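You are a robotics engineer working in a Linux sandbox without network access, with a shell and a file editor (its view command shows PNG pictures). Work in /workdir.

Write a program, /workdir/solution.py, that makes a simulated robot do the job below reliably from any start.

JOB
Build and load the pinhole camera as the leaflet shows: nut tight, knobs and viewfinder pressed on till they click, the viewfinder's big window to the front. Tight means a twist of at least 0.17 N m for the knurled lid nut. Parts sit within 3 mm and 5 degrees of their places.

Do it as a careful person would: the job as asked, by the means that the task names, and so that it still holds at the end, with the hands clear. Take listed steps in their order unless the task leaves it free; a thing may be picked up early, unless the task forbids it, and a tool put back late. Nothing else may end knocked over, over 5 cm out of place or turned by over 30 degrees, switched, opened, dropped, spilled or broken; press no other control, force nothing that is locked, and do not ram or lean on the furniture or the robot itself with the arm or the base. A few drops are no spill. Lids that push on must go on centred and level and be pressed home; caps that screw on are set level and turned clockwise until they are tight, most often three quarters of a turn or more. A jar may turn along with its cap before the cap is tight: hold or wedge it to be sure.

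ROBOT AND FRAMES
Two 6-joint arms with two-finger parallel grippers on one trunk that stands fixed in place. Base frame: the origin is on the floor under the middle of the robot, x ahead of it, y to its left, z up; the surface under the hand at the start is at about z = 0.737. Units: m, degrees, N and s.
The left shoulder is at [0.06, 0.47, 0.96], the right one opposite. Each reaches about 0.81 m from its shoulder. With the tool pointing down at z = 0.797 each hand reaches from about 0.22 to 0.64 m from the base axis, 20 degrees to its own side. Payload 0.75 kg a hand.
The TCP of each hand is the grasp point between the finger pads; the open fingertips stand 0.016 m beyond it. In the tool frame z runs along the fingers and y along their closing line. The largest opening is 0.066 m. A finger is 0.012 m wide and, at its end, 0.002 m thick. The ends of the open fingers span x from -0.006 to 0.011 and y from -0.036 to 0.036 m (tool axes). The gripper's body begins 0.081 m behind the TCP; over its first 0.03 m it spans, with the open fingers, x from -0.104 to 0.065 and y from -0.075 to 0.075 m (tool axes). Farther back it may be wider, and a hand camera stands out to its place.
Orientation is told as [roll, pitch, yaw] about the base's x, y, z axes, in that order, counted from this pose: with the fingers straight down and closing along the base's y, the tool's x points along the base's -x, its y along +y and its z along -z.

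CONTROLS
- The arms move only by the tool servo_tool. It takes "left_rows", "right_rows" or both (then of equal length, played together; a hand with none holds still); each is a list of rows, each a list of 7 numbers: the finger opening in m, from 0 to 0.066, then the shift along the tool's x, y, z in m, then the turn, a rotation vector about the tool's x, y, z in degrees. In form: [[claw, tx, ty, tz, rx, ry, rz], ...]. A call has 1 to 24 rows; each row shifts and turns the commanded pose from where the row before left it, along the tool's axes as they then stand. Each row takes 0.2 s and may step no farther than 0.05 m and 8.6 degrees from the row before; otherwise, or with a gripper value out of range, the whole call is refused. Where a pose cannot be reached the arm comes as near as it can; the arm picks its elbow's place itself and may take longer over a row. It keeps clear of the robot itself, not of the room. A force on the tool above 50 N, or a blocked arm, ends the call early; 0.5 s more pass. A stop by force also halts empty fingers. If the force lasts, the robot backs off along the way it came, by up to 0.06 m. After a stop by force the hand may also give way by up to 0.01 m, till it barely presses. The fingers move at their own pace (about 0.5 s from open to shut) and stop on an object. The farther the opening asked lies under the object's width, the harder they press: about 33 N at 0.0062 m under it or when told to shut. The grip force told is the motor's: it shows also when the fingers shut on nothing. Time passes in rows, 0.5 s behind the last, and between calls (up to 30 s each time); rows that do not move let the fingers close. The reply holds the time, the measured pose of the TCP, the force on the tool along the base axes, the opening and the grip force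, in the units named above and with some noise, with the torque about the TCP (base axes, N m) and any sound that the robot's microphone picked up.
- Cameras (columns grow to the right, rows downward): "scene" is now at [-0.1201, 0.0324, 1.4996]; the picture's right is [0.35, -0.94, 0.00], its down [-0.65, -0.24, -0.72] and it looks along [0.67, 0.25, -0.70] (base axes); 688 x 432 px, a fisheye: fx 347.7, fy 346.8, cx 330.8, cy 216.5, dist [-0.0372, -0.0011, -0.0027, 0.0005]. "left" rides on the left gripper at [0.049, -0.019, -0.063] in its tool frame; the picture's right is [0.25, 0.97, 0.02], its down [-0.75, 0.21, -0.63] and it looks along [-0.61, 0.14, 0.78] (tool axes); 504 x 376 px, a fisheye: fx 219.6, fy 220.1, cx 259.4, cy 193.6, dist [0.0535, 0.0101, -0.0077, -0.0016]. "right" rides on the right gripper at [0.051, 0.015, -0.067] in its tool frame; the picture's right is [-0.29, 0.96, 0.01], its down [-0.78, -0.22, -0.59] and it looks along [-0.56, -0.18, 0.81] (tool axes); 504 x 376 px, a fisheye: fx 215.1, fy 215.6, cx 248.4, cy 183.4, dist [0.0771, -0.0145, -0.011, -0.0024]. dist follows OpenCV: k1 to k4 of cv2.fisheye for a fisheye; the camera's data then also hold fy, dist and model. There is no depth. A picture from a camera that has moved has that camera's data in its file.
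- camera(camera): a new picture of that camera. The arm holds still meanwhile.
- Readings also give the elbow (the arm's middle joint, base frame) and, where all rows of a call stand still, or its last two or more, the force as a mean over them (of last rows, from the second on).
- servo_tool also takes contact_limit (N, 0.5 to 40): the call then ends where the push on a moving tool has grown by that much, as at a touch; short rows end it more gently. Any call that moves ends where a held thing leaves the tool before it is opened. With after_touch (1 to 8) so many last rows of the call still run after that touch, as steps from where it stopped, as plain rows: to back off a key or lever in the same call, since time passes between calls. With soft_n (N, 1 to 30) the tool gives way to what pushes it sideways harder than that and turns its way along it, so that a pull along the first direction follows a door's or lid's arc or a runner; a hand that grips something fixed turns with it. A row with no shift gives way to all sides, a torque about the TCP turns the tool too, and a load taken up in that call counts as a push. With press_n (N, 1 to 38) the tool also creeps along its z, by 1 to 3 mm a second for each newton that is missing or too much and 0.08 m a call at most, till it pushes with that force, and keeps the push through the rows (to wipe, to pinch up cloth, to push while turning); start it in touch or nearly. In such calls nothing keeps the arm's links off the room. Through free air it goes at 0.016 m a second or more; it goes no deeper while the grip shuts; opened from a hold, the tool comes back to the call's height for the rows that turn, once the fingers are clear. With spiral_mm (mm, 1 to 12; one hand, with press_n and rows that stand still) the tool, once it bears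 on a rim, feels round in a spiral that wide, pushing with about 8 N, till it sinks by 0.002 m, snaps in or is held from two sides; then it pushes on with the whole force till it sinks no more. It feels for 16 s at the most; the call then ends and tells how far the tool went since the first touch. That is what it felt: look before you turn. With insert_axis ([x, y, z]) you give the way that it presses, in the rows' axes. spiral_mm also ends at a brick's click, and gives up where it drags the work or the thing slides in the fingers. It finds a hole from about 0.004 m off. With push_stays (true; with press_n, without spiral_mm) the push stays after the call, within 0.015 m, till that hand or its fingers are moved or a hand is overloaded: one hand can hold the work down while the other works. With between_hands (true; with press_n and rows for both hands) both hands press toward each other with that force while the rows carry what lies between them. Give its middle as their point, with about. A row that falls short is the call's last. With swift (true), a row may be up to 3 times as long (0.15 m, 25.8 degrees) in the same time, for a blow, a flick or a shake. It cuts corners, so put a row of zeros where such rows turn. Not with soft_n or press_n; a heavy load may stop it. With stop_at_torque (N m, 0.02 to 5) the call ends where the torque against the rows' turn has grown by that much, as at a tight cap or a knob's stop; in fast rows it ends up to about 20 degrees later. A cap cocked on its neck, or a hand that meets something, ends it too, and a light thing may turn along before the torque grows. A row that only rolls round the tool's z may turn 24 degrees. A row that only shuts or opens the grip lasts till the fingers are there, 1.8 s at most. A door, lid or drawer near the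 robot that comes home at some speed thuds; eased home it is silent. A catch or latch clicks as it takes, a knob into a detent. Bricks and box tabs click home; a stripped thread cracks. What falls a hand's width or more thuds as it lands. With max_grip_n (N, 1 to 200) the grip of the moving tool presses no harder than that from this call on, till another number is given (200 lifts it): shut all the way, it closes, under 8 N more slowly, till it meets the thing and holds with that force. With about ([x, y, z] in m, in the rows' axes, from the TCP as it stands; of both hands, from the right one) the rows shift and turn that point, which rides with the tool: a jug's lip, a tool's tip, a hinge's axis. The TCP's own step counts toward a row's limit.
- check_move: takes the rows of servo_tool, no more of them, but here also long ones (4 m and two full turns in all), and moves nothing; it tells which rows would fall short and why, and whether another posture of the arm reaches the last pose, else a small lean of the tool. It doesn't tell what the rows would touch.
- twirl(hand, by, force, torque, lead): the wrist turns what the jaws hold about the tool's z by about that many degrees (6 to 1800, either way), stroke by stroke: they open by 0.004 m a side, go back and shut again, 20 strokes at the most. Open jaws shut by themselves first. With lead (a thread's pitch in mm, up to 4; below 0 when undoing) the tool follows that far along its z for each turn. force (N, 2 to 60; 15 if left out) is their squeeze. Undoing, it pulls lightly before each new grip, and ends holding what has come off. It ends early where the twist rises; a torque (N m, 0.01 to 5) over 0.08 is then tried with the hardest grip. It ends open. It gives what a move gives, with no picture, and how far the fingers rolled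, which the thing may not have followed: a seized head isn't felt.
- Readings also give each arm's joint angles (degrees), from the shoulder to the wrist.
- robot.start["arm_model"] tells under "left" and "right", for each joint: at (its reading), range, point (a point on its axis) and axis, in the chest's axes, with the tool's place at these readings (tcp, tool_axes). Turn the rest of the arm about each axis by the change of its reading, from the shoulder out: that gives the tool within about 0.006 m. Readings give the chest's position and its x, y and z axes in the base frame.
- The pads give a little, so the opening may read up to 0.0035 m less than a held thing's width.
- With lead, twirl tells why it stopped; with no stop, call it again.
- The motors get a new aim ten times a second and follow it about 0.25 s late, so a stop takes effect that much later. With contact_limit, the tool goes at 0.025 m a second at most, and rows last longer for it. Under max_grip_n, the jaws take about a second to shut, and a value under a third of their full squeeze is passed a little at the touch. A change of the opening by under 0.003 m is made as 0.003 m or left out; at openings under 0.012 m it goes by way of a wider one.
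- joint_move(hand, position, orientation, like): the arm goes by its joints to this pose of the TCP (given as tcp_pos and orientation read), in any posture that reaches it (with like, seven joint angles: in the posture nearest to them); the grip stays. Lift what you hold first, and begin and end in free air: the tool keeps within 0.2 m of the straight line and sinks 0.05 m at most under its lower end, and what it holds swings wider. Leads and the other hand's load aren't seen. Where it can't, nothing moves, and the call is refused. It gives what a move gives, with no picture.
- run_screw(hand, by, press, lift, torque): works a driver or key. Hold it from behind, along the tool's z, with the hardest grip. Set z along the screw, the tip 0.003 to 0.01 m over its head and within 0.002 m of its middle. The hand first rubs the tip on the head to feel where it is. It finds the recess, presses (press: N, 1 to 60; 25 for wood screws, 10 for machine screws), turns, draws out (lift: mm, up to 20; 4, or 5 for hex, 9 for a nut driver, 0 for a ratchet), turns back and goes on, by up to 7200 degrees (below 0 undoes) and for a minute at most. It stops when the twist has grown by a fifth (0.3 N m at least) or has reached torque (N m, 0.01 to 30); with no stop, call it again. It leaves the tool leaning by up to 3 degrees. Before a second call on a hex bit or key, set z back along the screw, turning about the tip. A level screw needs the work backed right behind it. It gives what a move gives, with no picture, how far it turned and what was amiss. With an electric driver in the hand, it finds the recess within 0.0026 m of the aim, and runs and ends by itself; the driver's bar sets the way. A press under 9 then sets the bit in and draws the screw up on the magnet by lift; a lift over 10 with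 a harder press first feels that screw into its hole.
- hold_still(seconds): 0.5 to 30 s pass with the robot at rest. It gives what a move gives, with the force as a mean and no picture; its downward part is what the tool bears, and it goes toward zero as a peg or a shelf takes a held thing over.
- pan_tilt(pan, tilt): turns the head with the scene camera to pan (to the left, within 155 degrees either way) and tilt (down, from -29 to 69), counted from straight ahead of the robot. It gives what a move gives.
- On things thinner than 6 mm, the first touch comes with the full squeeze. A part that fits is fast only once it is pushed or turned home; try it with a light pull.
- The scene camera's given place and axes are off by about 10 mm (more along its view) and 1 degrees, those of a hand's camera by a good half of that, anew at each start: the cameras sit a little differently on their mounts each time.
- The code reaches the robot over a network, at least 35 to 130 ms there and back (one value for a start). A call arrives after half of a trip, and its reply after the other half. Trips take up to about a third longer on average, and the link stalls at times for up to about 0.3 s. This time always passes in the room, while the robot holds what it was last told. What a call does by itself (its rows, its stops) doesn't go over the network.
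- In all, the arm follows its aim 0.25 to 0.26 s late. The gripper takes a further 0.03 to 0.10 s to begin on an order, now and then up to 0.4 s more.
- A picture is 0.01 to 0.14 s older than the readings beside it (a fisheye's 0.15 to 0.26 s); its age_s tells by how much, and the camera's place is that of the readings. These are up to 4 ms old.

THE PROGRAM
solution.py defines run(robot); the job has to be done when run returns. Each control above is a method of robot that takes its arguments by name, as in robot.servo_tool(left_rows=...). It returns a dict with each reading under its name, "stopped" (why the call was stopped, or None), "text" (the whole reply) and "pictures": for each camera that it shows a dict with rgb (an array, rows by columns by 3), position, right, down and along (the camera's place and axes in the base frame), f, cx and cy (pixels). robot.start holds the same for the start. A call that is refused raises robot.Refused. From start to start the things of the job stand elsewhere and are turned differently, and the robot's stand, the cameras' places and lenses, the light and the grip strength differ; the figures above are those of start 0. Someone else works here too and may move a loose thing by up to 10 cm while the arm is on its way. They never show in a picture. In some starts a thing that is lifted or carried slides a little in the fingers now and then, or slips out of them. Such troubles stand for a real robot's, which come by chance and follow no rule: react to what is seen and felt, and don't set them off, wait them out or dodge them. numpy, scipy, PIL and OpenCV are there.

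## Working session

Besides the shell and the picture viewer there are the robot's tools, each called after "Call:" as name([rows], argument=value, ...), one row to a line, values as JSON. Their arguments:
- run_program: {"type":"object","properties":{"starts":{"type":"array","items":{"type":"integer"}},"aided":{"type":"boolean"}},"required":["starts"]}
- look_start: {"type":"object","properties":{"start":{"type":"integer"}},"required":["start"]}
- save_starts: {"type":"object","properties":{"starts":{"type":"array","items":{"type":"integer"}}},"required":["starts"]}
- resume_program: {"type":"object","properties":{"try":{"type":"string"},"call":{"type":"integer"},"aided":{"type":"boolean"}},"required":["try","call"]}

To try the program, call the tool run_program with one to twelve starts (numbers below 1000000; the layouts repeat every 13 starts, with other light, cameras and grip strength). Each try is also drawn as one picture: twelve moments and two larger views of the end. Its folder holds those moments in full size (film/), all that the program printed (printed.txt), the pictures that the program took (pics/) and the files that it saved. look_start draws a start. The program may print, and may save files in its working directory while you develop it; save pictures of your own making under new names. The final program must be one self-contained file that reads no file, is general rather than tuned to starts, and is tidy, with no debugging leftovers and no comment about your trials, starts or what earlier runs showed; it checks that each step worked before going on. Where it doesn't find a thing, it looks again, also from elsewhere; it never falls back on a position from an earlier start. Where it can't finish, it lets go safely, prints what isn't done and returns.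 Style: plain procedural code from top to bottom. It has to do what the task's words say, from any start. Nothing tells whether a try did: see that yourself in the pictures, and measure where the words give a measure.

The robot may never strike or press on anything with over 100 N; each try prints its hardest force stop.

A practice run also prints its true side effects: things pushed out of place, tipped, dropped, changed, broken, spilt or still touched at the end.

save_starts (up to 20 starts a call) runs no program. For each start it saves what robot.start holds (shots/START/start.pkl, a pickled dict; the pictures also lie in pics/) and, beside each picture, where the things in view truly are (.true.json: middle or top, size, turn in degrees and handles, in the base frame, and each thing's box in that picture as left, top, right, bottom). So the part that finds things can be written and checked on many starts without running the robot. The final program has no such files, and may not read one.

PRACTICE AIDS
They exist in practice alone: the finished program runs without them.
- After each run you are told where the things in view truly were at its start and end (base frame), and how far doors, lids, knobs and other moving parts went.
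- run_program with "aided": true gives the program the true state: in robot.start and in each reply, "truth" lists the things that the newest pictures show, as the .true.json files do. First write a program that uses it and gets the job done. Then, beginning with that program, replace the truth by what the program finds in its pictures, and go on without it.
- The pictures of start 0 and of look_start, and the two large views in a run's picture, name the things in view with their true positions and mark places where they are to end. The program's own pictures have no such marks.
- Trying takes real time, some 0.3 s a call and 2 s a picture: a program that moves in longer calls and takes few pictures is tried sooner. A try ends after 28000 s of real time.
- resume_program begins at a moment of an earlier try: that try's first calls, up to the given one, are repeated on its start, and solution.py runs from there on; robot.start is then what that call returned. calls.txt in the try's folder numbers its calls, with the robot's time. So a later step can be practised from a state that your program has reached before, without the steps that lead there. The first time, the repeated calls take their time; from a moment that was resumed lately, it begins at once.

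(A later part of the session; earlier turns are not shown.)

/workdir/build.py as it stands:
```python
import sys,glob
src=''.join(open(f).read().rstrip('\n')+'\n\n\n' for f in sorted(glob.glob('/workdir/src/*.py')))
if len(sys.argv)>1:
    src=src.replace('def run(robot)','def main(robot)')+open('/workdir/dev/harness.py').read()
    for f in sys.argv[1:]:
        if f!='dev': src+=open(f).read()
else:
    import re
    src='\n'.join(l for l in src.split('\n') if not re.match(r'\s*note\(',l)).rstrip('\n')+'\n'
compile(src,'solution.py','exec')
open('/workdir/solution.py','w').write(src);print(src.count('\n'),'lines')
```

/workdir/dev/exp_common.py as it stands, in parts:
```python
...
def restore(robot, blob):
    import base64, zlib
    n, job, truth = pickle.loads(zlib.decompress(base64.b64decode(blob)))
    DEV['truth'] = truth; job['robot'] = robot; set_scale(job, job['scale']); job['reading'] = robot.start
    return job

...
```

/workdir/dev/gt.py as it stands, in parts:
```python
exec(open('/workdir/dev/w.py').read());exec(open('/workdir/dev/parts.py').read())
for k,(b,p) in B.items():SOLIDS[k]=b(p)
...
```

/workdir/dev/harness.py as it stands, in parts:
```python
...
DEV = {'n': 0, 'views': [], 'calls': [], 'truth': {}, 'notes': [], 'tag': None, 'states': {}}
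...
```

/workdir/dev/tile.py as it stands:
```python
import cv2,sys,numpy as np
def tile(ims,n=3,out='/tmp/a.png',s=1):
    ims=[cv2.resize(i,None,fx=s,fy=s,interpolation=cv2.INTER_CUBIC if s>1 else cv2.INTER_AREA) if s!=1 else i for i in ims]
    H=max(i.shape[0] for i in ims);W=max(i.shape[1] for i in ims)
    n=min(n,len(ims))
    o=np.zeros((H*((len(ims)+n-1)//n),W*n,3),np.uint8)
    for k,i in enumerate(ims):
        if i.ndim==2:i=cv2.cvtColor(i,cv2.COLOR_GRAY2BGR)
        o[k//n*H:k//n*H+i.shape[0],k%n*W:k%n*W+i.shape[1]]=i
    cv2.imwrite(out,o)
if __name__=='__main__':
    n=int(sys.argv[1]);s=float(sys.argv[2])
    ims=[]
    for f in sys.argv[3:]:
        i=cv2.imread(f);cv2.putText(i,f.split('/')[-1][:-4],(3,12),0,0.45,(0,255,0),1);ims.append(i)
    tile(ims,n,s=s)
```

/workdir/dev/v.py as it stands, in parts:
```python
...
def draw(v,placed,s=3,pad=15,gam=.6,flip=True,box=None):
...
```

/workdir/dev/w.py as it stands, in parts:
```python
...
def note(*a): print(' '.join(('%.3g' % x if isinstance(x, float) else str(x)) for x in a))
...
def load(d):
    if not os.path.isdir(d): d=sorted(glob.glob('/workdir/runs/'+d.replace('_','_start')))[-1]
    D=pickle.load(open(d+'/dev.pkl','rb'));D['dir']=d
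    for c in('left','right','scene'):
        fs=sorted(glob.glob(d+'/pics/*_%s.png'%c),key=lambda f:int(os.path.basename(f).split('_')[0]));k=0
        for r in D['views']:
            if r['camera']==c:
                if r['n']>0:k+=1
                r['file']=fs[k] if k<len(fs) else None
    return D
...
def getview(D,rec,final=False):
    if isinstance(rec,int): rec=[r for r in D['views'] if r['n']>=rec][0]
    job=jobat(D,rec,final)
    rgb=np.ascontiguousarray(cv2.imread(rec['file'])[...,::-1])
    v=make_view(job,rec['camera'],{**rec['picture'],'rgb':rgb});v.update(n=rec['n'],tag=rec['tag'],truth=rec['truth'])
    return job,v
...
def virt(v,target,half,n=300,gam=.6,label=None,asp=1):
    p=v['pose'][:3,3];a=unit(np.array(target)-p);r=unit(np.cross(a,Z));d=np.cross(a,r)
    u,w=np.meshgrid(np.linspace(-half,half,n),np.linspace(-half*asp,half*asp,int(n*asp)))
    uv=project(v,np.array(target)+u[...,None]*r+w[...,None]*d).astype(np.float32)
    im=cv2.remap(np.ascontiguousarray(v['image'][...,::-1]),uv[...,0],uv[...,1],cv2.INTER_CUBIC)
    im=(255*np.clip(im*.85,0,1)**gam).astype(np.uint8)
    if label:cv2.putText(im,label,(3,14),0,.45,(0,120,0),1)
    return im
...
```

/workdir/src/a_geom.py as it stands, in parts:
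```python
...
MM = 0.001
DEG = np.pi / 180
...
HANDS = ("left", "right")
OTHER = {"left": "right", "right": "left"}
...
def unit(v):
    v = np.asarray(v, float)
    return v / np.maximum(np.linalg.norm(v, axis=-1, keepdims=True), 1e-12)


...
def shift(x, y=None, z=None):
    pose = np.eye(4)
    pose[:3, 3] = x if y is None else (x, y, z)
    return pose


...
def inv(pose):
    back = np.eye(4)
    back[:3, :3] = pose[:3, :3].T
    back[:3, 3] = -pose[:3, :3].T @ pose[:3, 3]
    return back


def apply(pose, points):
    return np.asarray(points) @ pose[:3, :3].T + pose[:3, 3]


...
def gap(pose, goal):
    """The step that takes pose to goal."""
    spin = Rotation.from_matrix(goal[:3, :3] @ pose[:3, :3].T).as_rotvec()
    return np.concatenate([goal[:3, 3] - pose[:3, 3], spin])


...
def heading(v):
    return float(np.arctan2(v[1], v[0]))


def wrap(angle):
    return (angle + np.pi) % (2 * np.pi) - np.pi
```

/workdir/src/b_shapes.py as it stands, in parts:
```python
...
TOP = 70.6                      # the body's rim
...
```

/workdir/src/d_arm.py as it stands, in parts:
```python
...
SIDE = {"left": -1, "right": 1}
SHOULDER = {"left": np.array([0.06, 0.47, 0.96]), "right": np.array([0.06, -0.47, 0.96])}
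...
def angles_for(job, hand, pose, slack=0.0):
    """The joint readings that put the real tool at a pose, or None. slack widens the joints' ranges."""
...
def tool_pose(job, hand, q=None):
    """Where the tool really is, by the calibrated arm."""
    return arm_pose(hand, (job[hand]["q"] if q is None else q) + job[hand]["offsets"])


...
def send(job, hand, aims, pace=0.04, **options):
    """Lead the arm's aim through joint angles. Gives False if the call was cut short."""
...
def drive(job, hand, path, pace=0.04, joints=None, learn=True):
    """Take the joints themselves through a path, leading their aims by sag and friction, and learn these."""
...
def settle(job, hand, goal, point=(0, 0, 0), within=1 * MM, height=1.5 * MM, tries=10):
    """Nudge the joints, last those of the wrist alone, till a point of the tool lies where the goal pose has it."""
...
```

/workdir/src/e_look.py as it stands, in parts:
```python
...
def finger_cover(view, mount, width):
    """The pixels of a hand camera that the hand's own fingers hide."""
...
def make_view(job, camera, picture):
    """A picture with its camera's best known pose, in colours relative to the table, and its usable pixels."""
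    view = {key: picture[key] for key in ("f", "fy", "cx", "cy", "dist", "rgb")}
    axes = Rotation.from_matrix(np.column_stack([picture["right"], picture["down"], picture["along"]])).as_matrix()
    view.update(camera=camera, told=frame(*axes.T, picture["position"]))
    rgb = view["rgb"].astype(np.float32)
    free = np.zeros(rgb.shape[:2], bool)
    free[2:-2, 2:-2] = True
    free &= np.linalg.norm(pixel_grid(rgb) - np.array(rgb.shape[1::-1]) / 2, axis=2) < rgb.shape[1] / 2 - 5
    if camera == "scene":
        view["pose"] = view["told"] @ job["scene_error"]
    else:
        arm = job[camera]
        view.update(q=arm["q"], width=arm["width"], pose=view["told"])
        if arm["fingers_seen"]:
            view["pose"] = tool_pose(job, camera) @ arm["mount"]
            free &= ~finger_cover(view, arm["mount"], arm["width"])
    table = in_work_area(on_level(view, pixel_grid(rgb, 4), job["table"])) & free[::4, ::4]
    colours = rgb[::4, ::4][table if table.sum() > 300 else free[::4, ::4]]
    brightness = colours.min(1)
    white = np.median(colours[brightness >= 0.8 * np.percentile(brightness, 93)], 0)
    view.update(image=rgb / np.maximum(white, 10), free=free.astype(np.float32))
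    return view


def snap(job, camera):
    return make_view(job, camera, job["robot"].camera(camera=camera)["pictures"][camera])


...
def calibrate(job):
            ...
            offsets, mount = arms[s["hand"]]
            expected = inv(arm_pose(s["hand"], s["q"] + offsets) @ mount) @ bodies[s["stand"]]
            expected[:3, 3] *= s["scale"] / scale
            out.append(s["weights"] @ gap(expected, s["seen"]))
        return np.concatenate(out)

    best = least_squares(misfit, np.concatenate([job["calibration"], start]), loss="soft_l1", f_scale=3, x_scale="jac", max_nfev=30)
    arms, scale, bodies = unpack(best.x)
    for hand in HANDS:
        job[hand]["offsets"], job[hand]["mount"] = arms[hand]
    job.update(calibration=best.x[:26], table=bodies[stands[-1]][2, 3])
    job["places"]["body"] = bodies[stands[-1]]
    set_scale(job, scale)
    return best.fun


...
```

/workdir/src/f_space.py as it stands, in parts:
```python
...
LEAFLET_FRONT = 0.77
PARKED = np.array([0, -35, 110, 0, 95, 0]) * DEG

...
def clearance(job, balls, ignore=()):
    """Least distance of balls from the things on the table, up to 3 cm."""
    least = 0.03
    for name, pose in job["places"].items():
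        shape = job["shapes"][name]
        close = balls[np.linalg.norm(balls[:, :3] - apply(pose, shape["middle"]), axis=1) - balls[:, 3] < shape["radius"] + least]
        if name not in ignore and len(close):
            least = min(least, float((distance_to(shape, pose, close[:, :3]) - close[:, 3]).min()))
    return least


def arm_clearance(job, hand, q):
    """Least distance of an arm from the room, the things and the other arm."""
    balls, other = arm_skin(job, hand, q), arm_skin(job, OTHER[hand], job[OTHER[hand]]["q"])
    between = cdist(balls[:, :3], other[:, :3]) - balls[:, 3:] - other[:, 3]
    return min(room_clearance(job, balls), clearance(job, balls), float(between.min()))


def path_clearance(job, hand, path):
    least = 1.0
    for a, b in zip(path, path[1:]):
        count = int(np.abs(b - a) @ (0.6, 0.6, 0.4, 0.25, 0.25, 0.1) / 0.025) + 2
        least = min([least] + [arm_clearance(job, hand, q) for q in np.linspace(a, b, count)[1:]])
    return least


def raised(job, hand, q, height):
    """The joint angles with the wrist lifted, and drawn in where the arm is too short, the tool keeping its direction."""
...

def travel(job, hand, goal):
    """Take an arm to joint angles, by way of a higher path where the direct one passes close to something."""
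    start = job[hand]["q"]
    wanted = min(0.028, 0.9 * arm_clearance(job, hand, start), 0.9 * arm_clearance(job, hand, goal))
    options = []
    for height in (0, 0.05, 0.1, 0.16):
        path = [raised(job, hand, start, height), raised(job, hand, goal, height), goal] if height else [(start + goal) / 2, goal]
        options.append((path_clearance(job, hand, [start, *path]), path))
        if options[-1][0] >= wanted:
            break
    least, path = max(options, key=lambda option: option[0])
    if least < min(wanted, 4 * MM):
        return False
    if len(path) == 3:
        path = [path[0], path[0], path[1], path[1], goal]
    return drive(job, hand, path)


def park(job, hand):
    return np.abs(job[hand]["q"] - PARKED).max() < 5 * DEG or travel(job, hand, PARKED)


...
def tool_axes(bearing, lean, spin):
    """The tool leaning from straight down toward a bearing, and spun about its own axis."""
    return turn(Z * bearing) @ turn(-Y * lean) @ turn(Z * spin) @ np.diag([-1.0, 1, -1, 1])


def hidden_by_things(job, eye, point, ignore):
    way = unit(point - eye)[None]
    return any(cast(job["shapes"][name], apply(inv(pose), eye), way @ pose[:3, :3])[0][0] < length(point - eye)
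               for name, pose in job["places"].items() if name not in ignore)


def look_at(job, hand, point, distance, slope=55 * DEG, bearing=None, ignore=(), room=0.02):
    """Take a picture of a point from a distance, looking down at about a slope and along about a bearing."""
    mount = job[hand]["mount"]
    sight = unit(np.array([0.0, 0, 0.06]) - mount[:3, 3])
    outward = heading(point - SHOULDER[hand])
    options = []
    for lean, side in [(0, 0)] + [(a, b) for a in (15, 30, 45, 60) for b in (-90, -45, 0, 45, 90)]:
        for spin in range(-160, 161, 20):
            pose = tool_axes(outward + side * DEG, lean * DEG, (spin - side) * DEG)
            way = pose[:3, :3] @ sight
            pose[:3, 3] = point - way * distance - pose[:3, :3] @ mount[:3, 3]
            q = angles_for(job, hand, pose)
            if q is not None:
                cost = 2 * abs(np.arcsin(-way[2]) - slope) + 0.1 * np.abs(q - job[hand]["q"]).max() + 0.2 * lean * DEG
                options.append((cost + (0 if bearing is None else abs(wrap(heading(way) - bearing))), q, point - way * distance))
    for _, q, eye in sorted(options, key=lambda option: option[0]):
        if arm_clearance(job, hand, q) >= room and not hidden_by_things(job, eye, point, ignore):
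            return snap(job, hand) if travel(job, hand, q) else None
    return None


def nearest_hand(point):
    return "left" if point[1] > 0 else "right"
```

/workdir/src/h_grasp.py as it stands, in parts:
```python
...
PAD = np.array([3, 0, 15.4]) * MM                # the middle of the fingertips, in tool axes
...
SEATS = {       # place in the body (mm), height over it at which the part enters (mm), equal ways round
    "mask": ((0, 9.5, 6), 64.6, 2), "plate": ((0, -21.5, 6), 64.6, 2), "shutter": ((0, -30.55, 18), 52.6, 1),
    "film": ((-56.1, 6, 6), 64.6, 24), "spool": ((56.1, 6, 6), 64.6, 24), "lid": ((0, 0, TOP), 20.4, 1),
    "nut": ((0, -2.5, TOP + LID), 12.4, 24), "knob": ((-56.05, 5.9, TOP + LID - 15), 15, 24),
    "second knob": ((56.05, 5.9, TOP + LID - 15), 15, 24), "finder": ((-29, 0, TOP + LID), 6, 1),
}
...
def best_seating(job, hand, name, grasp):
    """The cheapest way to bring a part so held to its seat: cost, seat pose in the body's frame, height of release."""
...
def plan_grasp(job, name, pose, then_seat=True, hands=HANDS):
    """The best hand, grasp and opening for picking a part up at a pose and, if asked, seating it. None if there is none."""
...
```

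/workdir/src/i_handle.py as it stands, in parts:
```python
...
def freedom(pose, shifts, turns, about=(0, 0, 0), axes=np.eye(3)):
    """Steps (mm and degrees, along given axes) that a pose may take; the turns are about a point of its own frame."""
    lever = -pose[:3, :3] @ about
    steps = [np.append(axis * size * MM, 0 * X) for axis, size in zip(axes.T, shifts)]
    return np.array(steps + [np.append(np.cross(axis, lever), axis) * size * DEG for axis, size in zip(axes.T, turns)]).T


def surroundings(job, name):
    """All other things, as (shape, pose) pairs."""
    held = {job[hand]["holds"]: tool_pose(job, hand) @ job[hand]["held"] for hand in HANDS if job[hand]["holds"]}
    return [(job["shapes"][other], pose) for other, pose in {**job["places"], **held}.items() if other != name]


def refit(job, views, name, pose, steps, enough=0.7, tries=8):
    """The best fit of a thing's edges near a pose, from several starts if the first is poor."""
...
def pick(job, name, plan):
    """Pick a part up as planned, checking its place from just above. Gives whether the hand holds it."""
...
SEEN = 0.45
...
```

```bash
cd /workdir
cat > dev/sv.py <<'E'
exec(open('/workdir/dev/w.py').read())
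# sv.py RUN cols scale n[:half[:name]]...   overlay with the program's beliefs
D=load(sys.argv[1]);ims=[]
if len(sys.argv)<5:print([(r['n'],r['camera'][0],r['tag']) for r in D['views']]);sys.exit()
for a in sys.argv[4:]:
    a=a.split(':');job,v=getview(D,int(a[0]));lab='%s %s'%(v['n'],v['tag'])
    if len(a)>1:
        P={**job['places'],**{job[h]['holds']:tool_pose(job,h)@job[h]['held'] for h in HANDS if job[h]['holds']}}
        p=apply(job['places']['body'],(0,0,.075)) if len(a)<3 else apply(tool_pose(job,a[2]),PAD) if a[2] in HANDS else apply(P[a[2]],job['shapes'][a[2]]['middle'])
        ims.append(virt(v,p,float(a[1])*MM,504,.6,lab,376/504));continue
    im=draw(v,surroundings(job,None),1,None,flip=False)
    e=cv2.Canny((v['free']*255).astype(np.uint8),50,100)>0;im[e]=(0,200,255)
    if v['camera']!='scene':im=im[::-1,::-1].copy()
    cv2.putText(im,lab,(3,14),0,.5,(0,255,0),1);ims.append(im)
tile(ims,int(sys.argv[2]),s=float(sys.argv[3]))
E
python3 dev/sv.py 014_1 3 1 78 120 131:60 151 161 182:60
```

```text
(no output)
```

View /tmp/a.png

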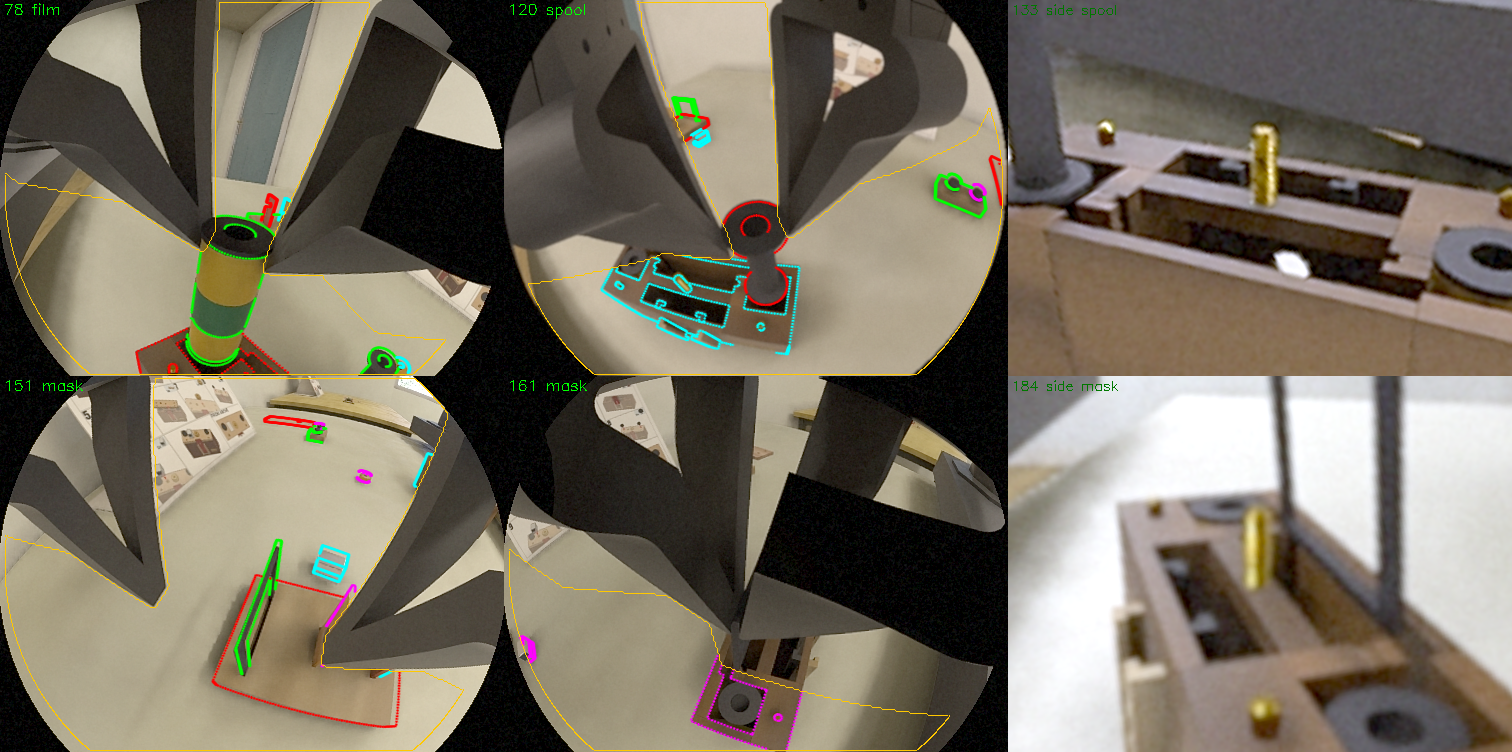

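```bash
cd /workdir && python3 - <<'E'
s=open('src/e_look.py').read()
s=s.replace('''            free &= ~finger_cover(view, arm["mount"], arm["width"])
''','''            for hand in HANDS:
                free &= ~finger_cover(view, inv(tool_pose(job, hand)) @ view["pose"], job[hand]["width"])
''')
open('src/e_look.py','w').write(s)
s=open('src/f_space.py').read()
a=s.index('def look_at');b=s.index('def nearest_hand')
s=s[:a]+'''def look_at(job, hand, point, distance, slope=55 * DEG, bearing=None, ignore=(), room=0.02):
    """Take a picture of a point from about a distance, looking down at about a slope and along about a bearing."""
    mount = job[hand]["mount"]
    sight = unit(np.array([0.0, 0, 0.06]) - mount[:3, 3])
    outward = heading(point - SHOULDER[hand])
    options = []
    for lean, side in [(0, 0)] + [(a, b) for a in (15, 30, 45, 60, 75) for b in range(-90, 91, 30)]:
        for spin in range(-160, 161, 20 if lean < 20 else 40):
            axes = tool_axes(outward + side * DEG, lean * DEG, spin * DEG)
            way = axes[:3, :3] @ sight
            cost = 2 * abs(np.arcsin(-way[2]) - slope) + 0.2 * lean * DEG + (0 if bearing is None else abs(wrap(heading(way) - bearing)))
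            for farther in (0, 0.03, 0.07) if cost < 2.5 else ():
                eye = point - way * (distance + farther)
                q = angles_for(job, hand, shift(eye - axes[:3, :3] @ mount[:3, 3]) @ axes)
                if q is not None:
                    options.append((cost + 9 * farther + 0.1 * np.abs(q - job[hand]["q"]).max(), q, eye))
    for _, q, eye in sorted(options, key=lambda option: option[0]):
        if not hidden_by_things(job, eye, point, ignore) and arm_clearance(job, hand, q) >= room:
            return snap(job, hand) if travel(job, hand, q) else None
    return None


'''+s[b:]
a=s.index('def travel');b=s.index('def park')
s=s[:a]+'''def drawn_back(job, hand, q, distance):
    """The joint angles with the hand drawn back toward its shoulder."""
    pose = tool_pose(job, hand, q)
    back = angles_for(job, hand, shift(distance * unit((SHOULDER[hand] + 0.2 * X - pose[:3, 3]) * (1, 1, 0))) @ pose, 3 * DEG)
    return back if back is not None and np.abs(back - q).max() < 80 * DEG else q


def travel(job, hand, goal):
    """Take an arm to joint angles, by a higher or wider path where the direct one passes close to something."""
    if goal is None:
        return False
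    start = job[hand]["q"]
    wanted = min(0.028, 0.9 * arm_clearance(job, hand, start), 0.9 * arm_clearance(job, hand, goal))
    options = []
    for height, back in ((0, 0), (0.05, 0), (0.1, 0), (0.03, 0.08), (0.16, 0), (0.08, 0.16)):
        corners = [raised(job, hand, drawn_back(job, hand, q, back), height) for q in (start, goal)]
        path = [*corners, goal] if height else [(start + goal) / 2, goal]
        options.append((path_clearance(job, hand, [start, *path]), path))
        if options[-1][0] >= wanted:
            break
    least, path = max(options, key=lambda option: option[0])
    if least < min(wanted, 4 * MM) - 2 * MM:
        note("  no path", hand, least / MM, wanted / MM)
        return False
    if len(path) == 3:
        path = [path[0], path[0], path[0], path[1], path[1], path[1], (path[1] + 2 * goal) / 3, goal]
    return drive(job, hand, path)


'''+s[b:]
s=s.replace('''    least = 1.0
    for a, b in zip(path, path[1:]):
        count = int(np.abs(b - a) @ (0.6, 0.6, 0.4, 0.25, 0.25, 0.1) / 0.025) + 2
        least = min([least] + [arm_clearance(job, hand, q) for q in np.linspace(a, b, count)[1:]])
    return least
''','''    """Least clearance along a path, less a margin for the lag of the joints away from its ends."""
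    least = 1.0
    for a, b in zip(path, path[1:]):
        for q in np.linspace(a, b, int(np.abs(b - a) @ JOINT_LEVERS / 0.025) + 2)[1:]:
            margin = min(0.02, *(0.1 * np.abs(q - end) @ JOINT_LEVERS for end in (path[0], path[-1])))
            least = min(least, arm_clearance(job, hand, q) - margin)
    return least
''').replace("PARKED = ","JOINT_LEVERS = (0.6, 0.6, 0.4, 0.25, 0.25, 0.1)\nPARKED = ").replace("up to 3 cm.\"\"\"\n    least = 0.03","up to 4 cm.\"\"\"\n    least = 0.04").replace("wanted = min(0.028, 0.9 * arm_clearance(job, hand, start), 0.9 * arm_clearance(job, hand, goal))","wanted = min(0.018, arm_clearance(job, hand, start), arm_clearance(job, hand, goal)) - 3 * MM")
s=s.replace("    between = cdist(","    other = other[other[:, 3] > MM]\n    between = cdist(")
open('src/f_space.py','w').write(s)
E
cat > src/j_seat.py <<'E'
# ---------------------------------------------------------------- guiding a held part into its seat

def anchored(job, view):
    """The view with its pose corrected so that it shows the body where the job has it, or None."""
    if view is None:
        return None
    body = job["places"]["body"]
    found = refit(job, [view], "body", body, freedom(body, (3, 3, 2), (0.5, 0.5, 2), TOP * MM * Z))
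    note("  anchor", found["share"], found["count"], gap(body, found["pose"])[:3] / MM, gap(body, found["pose"])[3:] / DEG)
    return {**view, "pose": body @ inv(found["pose"]) @ view["pose"]} if found["share"] > SEEN else None


def side_views(job, hand, point):
    """Two pictures of a point over the body from different sides, tied to the body."""
    outward = heading(point - SHOULDER[hand])
    views = [anchored(job, look_at(job, hand, point, 0.15, 30 * DEG, outward + SIDE[hand] * side * DEG, ("body",), 0.012)) for side in (-45, 35)]
    return [view for view in views if view is not None]


def sight_held(job, views, hand):
    """Measure how the held part lies against the body."""
    arm, tool = job[hand], tool_pose(job, hand)
    pose = tool @ arm["held"]
    steps = freedom(pose, (2.5, 2.5, 2.5), (2.5, 3, 1), apply(inv(arm["held"]), PAD - 4 * MM * Z), tool[:3, :3])
    found = refit(job, views, arm["holds"], pose, steps, 0.65, 16)
    note("  sight", arm["holds"], found["share"], found["count"], gap(arm["held"], inv(tool) @ found["pose"])[:3] / MM, gap(arm["held"], inv(tool) @ found["pose"])[3:] / DEG)
    if found["share"] > SEEN:
        arm["held"] = inv(tool) @ found["pose"]
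    return found["share"] > SEEN
E
cat > dev/mkres.py <<'E'
import sys,pickle,base64,zlib,glob
d=sorted(glob.glob('/workdir/runs/'+sys.argv[1].replace('_','_start')))[-1]
st=pickle.load(open(d+'/dev.pkl','rb'))['states'][sys.argv[2]]
open('/workdir/dev/blob.py','w').write('BLOB=%r\n'%base64.b64encode(zlib.compress(pickle.dumps(st))));print(d,'call',st[0])
E
cat > dev/exp_m2.py <<'E'
def main(robot):
    job = restore(robot, BLOB); name = 'mask'; DEV['tag'] = name
    plan = plan_grasp(job, name, job['places'][name]); hand = plan['hand']; arm = job[hand]
    pick(job, name, plan)
    cost, seat, drop = best_seating(job, hand, name, {'pose': inv(arm['held']), 'width': arm['held_width']})
    entry = SEATS[name][1] * job['scale'] * MM
    at = lambda h, y=0: shift(h * Z) @ job['places']['body'] @ shift(0, y, 0) @ seat @ inv(arm['held'])
    def where():
        e = gap(seat, inv(job['places']['body']) @ tool_pose(job, hand) @ arm['held']); return (e[:3] - entry * Z) / MM
    travel(job, hand, angles_for(job, hand, at(entry + .012), 5 * DEG))
    settle(job, hand, at(entry + .007), arm['held'][:3, 3], 1.5 * MM, 2 * MM)
    views = side_views(job, OTHER[hand], apply(job['places']['body'] @ seat, (0, 0, entry + .01)))
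    sight_held(job, views, hand)
    settle(job, hand, at(entry + .003, -.005), arm['held'][:3, 3], .8 * MM, 1.5 * MM); note('hover', where())
    e = np.eye(6) * DEG
    def step(d, tag):
        send(job, hand, [arm['aim_q'] + d] * 3); r = job['reading']
        note(tag, where(), ((arm['aim_q'] - arm['q']) / DEG)[1:5].round(2).tolist(), arm['torques'][1:3])
    for k in range(8):
        z = where()[2]; step(e[1] * .15, 'dn')
        if z < .5 and where()[2] > z - .3: break
    for j in (3, 4):
        for s in (1, 1, 1, -1, -1, -1, -1, -1, -1, 1, 1, 1): step(e[j] * s * .3, 'w%d' % j)
    v = anchored(job, snap(job, OTHER[hand])); sight_held(job, [v], hand)
E
python3 dev/mkres.py 014_1 mask; python3 build.py dev/exp_common.py dev/blob.py dev/exp_m2.py
```

```text
/workdir/runs/014_start1 call 147
1320 lines
```

Call:
resume_program(try="runs/014_start1", call=147, aided=true)

```text
start 1: the program ran to its end; ended at 387 s after 57 calls; force stops 0; side effects: pin mask is still touched; picture: runs/015_start1/film.png
truly, at the start (base frame, m): pinhole camera body middle [0.374, 0.069, 0.785], turned -111.0 degrees; film roll middle [0.61, 0.034, 0.771], turned -104.0 degrees; empty spool middle [0.424, -0.004, 0.771], turned 93.0 degrees; frame mask middle [0.632, 0.28, 0.776], turned 83.0 degrees; pinhole plate middle [0.586, 0.286, 0.776], turned -97.0 degrees; shutter slide middle [0.542, 0.292, 0.778], turned -98.0 degrees; camera lid middle [0.652, -0.403, 0.747], turned -11.0 degrees; winding knob middle [0.577, -0.236, 0.758], turned 46.0 degrees; winding knob middle [0.569, -0.28, 0.758], turned 76.0 degrees; viewfinder middle [0.578, 0.203, 0.75], turned -105.0 degrees; slide holder middle [0.588, 0.286, 0.748], turned -97.0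 degrees; knob holder middle [0.573, -0.258, 0.749], turned -100.0 degrees
truly, at the end (base frame, m): pinhole camera body middle [0.326, 0.002, 0.785], turned -74.0 degrees; film roll middle [0.32, 0.057, 0.783], turned -18.0 degrees; empty spool middle [0.351, -0.049, 0.777], turned 90.0 degrees; frame mask middle [0.337, -0.008, 0.843], turned 106.0 degrees; pinhole plate middle [0.593, 0.285, 0.776], turned -98.0 degrees; shutter slide middle [0.546, 0.292, 0.778], turned -98.0 degrees; camera lid middle [0.652, -0.403, 0.747], turned -11.0 degrees; knurled lid nut middle [0.498, -0.026, 0.746], turned 40.0 degrees; winding knob middle [0.577, -0.236, 0.758], turned 46.0 degrees; winding knob middle [0.569, -0.28, 0.758], turned 76.0 degrees; viewfinder middle [0.578, 0.203, 0.75], turned -105.0 degrees; knob holder middle [0.573, -0.258, 0.749], turned -100.0 degrees; slide holder middle [0.592, 0.285, 0.748], turned -98.0 degrees
```

```bash
cd /workdir && ls runs | tail -2; ./n '015_1*'
```

```text
014_start1
015_start1
5 place mask 0.935 252 [0.92 -0.7 -6.2] [0.0 0.3 -1.0]
16 closed mask 2.2 2.99 [0.8 1.0 -0.1]
20 no path right -11 9.58
23 anchor 0.747 596 [0.72 -0.7 0.5] [-0.1 0.1 0.2]
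23 sight mask 0.691 298 [10.19 7.3 1.7] [-4.9 1.6 -0.0]
27 hover [0.01 -5.0 1.7]
28 dn [0.89 -4.6 2.2] [-0.28, -0.77, 0.25, -0.1] [-2.3 -0.0]
29 dn [1. -5.41 -0.5] [-0.43, -0.76, 0.09, -0.0] [-1.6 2.5]
30 dn [0.62 -5.5 -0.9] [-0.33, -0.75, 0.11, -0.0] [-1.9 1.9]
31 dn [0.66 -5.4 -1.8] [-0.32, -0.68, 0.13, -0.0] [-2.7 0.2]
32 dn [1.22 -5.3 -1.8] [-0.18, -0.66, 0.12, 0.0] [-2.8 -0.3]
33 w3 [1.35 -5.2 -1.8] [-0.15, -0.72, 0.4, 0.1] [-2.9 -0.5]
34 w3 [1.78 -5.8 -1.7] [-0.17, -0.67, 0.38, 0.1] [-3.1 1.5]
35 w3 [1.83 -6.1 -1.7] [-0.2, -0.62, 0.47, 0.0] [-2.7 -1.1]
36 w3 [1.81 -6.2 -1.8] [-0.2, -0.64, 0.15, 0.0] [-3.1 -0.3]
37 w3 [1.96 -6.1 -1.8] [-0.21, -0.62, -0.13, 0.0] [-3.2 1.5]
38 w3 [1.99 -6.0 -1.8] [-0.21, -0.61, -0.43, 0.0] [-3.0 1.2]
39 w3 [1.8 -2.75 -2.0] [-0.49, -0.14, 0.01, -0.2] [-2.7 1.8]
40 w3 [1.83 -2.6 -2.0] [-0.5, -0.13, -0.28, -0.2] [-2.0 1.3]
41 w3 [1.57 -0.6 -1.9] [-0.46, -0.18, -0.14, -0.1] [-1.8 0.1]
42 w3 [1.57 -0.6 -1.9] [-0.46, -0.18, 0.16, -0.1] [-2.8 -0.8]
43 w3 [2.64 -2.4 -1.6] [-0.45, -0.15, 0.08, -0.0] [-2.5 -1.3]
44 w3 [2.8 -2.76 -1.8] [-0.48, -0.15, 0.28, -0.0] [-2.3 0.6]
45 w4 [2.78 -2.9 -1.9] [-0.48, -0.15, 0.19, 0.2] [-2.3 -1.1]
46 w4 [2.19 -3.0 -1.9] [-0.47, -0.16, 0.2, 0.4] [-2.0 -0.3]
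47 w4 [0.47 -4.8 -2.4] [-0.55, -0.09, -0.01, 0.2] [-1.7 0.0]
48 w4 [0.27 -4.7 -2.4] [-0.53, -0.12, -0.01, -0.0] [-1.8 -1.4]
49 w4 [0.29 -4.6 -2.4] [-0.53, -0.11, 0.02, -0.3] [-2.3 1.0]
50 w4 [2.09 -3.9 -2.5] [-0.54, -0.15, 0.03, -0.2] [-2.1 -2.1]
51 w4 [3.57 -3.6 -2.7] [-0.49, -0.32, 0.02, 0.0] [-2.3 -3.1]
52 w4 [3.67 -3.7 -2.7] [-0.5, -0.3, 0.02, -0.2] [-2.0 -1.6]
53 w4 [5.07 -3.2 -3.0] [-0.52, -0.34, 0.04, -0.1] [-1.6 -1.8]
54 w4 [5.06 -3.2 -3.1] [-0.53, -0.35, 0.04, 0.1] [-2.2 -2.0]
55 w4 [5.11 -3.6 -3.1] [-0.54, -0.35, -0.07, 0.4] [-2.0 0.4]
56 w4 [2.96 -4.1 -3.2] [-0.54, -0.31, -0.05, 0.1] [-1.7 0.8]
57 anchor 0.79 599 [0.7 -0.7 0.3] [-0.1 0.1 0.2]
57 sight mask 0.637 228 [-3.25 -0.5 -0.9] [-0.0 -1.5 -0.2]
57 cpu 2.35
```

```bash
cd /workdir && ls && wc -l src/*.py dev/*.py
```

```text
build.py
dev
lay.py
n
pics
runs
shots
solution.py
src
start0
    79 src/a_geom.py
    93 src/b_shapes.py
   161 src/c_vision.py
   203 src/d_arm.py
   179 src/e_look.py
   179 src/f_space.py
   135 src/h_grasp.py
   122 src/i_handle.py
    29 src/j_seat.py
    99 dev/base0.py
     1 dev/blob.py
    15 dev/crop.py
    56 dev/exp_collect.py
    49 dev/exp_common.py
    46 dev/exp_m1.py
    24 dev/exp_m2.py
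    22 dev/gt.py
    54 dev/harness.py
     4 dev/mkres.py
    13 dev/parts.py
    15 dev/plot.py
    13 dev/show.py
    15 dev/sv.py
    16 dev/tile.py
    89 dev/v.py
    55 dev/w.py
  1766 total
```

```bash
cd /workdir && cat src/a_geom.py src/b_shapes.py
```

```text
import cv2
import numpy as np
from scipy import ndimage
from scipy.optimize import least_squares, linear_sum_assignment
from scipy.spatial.distance import cdist
from scipy.spatial.transform import Rotation

MM = 0.001
DEG = np.pi / 180
X, Y, Z = np.eye(3)
HANDS = ("left", "right")
OTHER = {"left": "right", "right": "left"}


# ---------------------------------------------------------------- poses (4 x 4 matrices)

def unit(v):
    v = np.asarray(v, float)
    return v / np.maximum(np.linalg.norm(v, axis=-1, keepdims=True), 1e-12)


def length(v):
    return float(np.linalg.norm(v))


def shift(x, y=None, z=None):
    pose = np.eye(4)
    pose[:3, 3] = x if y is None else (x, y, z)
    return pose


def turn(vector):
    pose = np.eye(4)
    pose[:3, :3] = cv2.Rodrigues(np.array(vector, float))[0]
    return pose


def frame(x_axis, y_axis, z_axis, origin):
    pose = np.eye(4)
    pose[:3] = np.column_stack([x_axis, y_axis, z_axis, origin])
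    return pose


def inv(pose):
    back = np.eye(4)
    back[:3, :3] = pose[:3, :3].T
    back[:3, 3] = -pose[:3, :3].T @ pose[:3, 3]
    return back


def apply(pose, points):
    return np.asarray(points) @ pose[:3, :3].T + pose[:3, 3]


def moved(pose, step):
    """The pose shifted by step[:3] and turned about its own origin by step[3:], in outer axes."""
    new = turn(step[3:]) @ pose
    new[:3, 3] = pose[:3, 3] + step[:3]
    return new


def gap(pose, goal):
    """The step that takes pose to goal."""
    spin = Rotation.from_matrix(goal[:3, :3] @ pose[:3, :3].T).as_rotvec()
    return np.concatenate([goal[:3, 3] - pose[:3, 3], spin])


def angle_between(a, b):
    return float(np.arccos(np.clip(unit(a) @ unit(b), -1, 1)))


def heading(v):
    return float(np.arctan2(v[1], v[0]))


def wrap(angle):
    return (angle + np.pi) % (2 * np.pi) - np.pi


# ---------------------------------------------------------------- the kit's shapes, in mm at nominal size

PAINTS = {                      # colour relative to the table top
    "table": (0.92, 0.92, 0.92), "wood": (0.44, 0.32, 0.23), "hollow": (0.06, 0.04, 0.02), "brass": (0.6, 0.43, 0.12),
    "pale": (0.73, 0.6, 0.47), "steel": (0.25, 0.24, 0.24), "black": (0.18, 0.18, 0.18), "yellow": (0.79, 0.62, 0.14),
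    "green": (0.25, 0.4, 0.29), "red": (0.5, 0.19, 0.17), "beech": (0.86, 0.71, 0.53), "oak": (0.68, 0.54, 0.37),
    "chrome": (0.7, 0.7, 0.7), "shade": (0.26, 0.18, 0.08),
}
COLOURS = np.array(list(PAINTS.values()))
CHROME = list(PAINTS).index("chrome")
EDGE_NOISE = 0.35               # pixels
TOP = 70.6                      # the body's rim
LID = 8.0                       # the lid's thickness


def box(x0, x1, y0, y1, z0, z1, paint):
    return [(None, (x0, y0, z0), (x1, y1, z1), paint)]


def rod(x, y, radius, z0, z1, paint):
    return [(2, (x - radius, y - radius, z0), (x + radius, y + radius, z1), paint)]


def boss(z, radius, y0, y1, paint):
    return [(1, (-radius, y0, z - radius), (radius, y1, z + radius), paint)]


def opening(x0, x1, y0, y1, paint="hollow", layer=1):
    return box(x0, x1, y0, y1, TOP - 1, TOP + 0.02 * layer, paint)


def lid_hole(x, y, radius):
    return rod(x, y, radius, -0.02, LID + 0.02, "shade")


def mirrored(solids):
    return solids + [(axis, (-hi[0], *lo[1:]), (-lo[0], *hi[1:]), paint) for axis, lo, hi, paint in solids]


REEL_ENDS = rod(0, 0, 12.45, 0, 2, "black") + rod(0, 0, 12.45, 60, 62, "black") + rod(0, 0, 5.3, 61, 62.02, "hollow")
SOLIDS = {
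    "body": box(-75, 75, -28, 28, 0, TOP, "wood") + opening(-33, 33, -22.9, -7.15) + opening(-33, 33, 2.15, 23)
    + rod(0, -2.5, 2.9, TOP, 88.7, "brass") + box(31, 65.4, -28.3, -27, 14, 26, "brass")
    + mirrored(opening(42.6, 69.67, -7.5, 19.5) + opening(32, 42, 15.15, 23) + opening(41, 43, 15.15, 19.5)
               + opening(32, 35.56, 7.55, 11.47) + rod(56.35, -18.2, 1.8, TOP, 76.3, "brass")
               + opening(15.5, 19.1, -22.9, -17, "steel", 2) + opening(12.45, 16, -20.05, -17, "steel", 2)
               + box(14.1, 18, -35.8, -28, 14.7, 60.8, "pale") + box(10.6, 15, -35.8, -33.1, 14.7, 60.8, "pale")),
    "film": REEL_ENDS + rod(0, 0, 11.7, 2, 60, "yellow") + rod(0, 0, 11.8, 21.5, 40.5, "green"),
    "spool": REEL_ENDS + rod(0, 0, 6.4, 2, 60, "black"),
    "mask": mirrored(box(28.4, 35, -1.5, 1.5, 0, 64, "black")) + box(-35, 35, -1.5, 1.5, 60.5, 64, "black")
    + box(-35, 35, -1.5, 1.5, 0, 3.5, "black"),
    "plate": box(-15, 15, -0.8, 0.8, 0, 64, "brass") + boss(32, 5.8, -1, 1, "black"),
    "shutter": box(-13, 13, -2, 2, 0, 68, "red") + boss(51.6, 3.8, -7, -2, "brass"),
    "lid": box(-75, 75, -28, 28, 0, LID, "beech") + rod(-29, 0, 3.3, LID, 13, "brass") + lid_hole(0, -2.55, 3.2)
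    + mirrored(lid_hole(56, 5.85, 3.5) + lid_hole(56, -18.1, 2.55)),
    "nut": rod(0, 0, 11.1, 0, 11.5, "brass") + rod(0, 0, 3.2, -0.02, 11.52, "hollow"),
    "knob": rod(0, 0, 3.2, 0, 15, "chrome") + rod(0, 0, 7, 15, 17.7, "black") + rod(0, 0, 11, 17.7, 28, "black"),
    "finder": box(-8.85, 8.85, -13, 13, 7.7, 21, "chrome") + box(-8.8, 8.8, -12.9, 12.9, 0, 7.7, "chrome")
    + box(-7.5, 7.5, -13.2, -12, 8.8, 19.3, "black") + boss(13.8, 3.1, 12, 13.2, "black"),
    "slide holder": box(-45, 45, -62, 62, 0, 16, "oak"),
    "knob holder": box(-42, 42, -18, 18, 0, 18, "oak"),
}
SOLIDS["second knob"] = SOLIDS["knob"]


def make_shape(solids, scale):
    """Solids in metres (boxes, and rods along an axis), with points along all their edges."""
    solids = [(axis, np.array(lo) * scale * MM, np.array(hi) * scale * MM, list(PAINTS).index(p)) for axis, lo, hi, p in solids]
    lows, highs = np.array([s[1] for s in solids]), np.array([s[2] for s in solids])
    low, high = lows.min(0), highs.max(0)
    spacing = float(np.clip(length(high - low) / 80, 0.8 * MM, 2 * MM))
    points, ways = [], []
    for axis, lo, hi, _ in solids:
        if axis is not None:
            along, radius = np.eye(3)[axis], (hi[0] - lo[0]) / 2
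            a = np.linspace(0, 2 * np.pi, max(12, int(2 * np.pi * radius / spacing)), endpoint=False)[:, None]
            out = np.cos(a) * X + np.sin(a) * np.cross(along, X)
            for sign in (-1, 1):
                points.append((lo + hi + sign * along * (hi - lo)) / 2 + radius * out)
                ways.append(np.cross(along, out))
            continue
        for k in range(3):
            count = int(np.ceil((hi[k] - lo[k]) / spacing))
            for first in (lo, hi):
                for second in (lo, hi):
                    p = np.zeros((count, 3))
                    p[:, k] = lo[k] + (np.arange(count) + 0.5) / count * (hi[k] - lo[k])
                    p[:, k - 1], p[:, k - 2] = first[k - 1], second[k - 2]
                    points.append(p)
                    ways.append(np.tile(np.eye(3)[k], (count, 1)))
    return {"solids": solids, "low": low, "high": high, "middle": (low + high) / 2, "radius": length(high - low) / 2 + MM,
            "centres": (lows + highs) / 2, "halves": (highs - lows) / 2, "round": np.array([s[0] == 2 for s in solids]),
            "spacing": spacing, "edge_points": np.vstack(points), "edge_ways": np.vstack(ways)}
```

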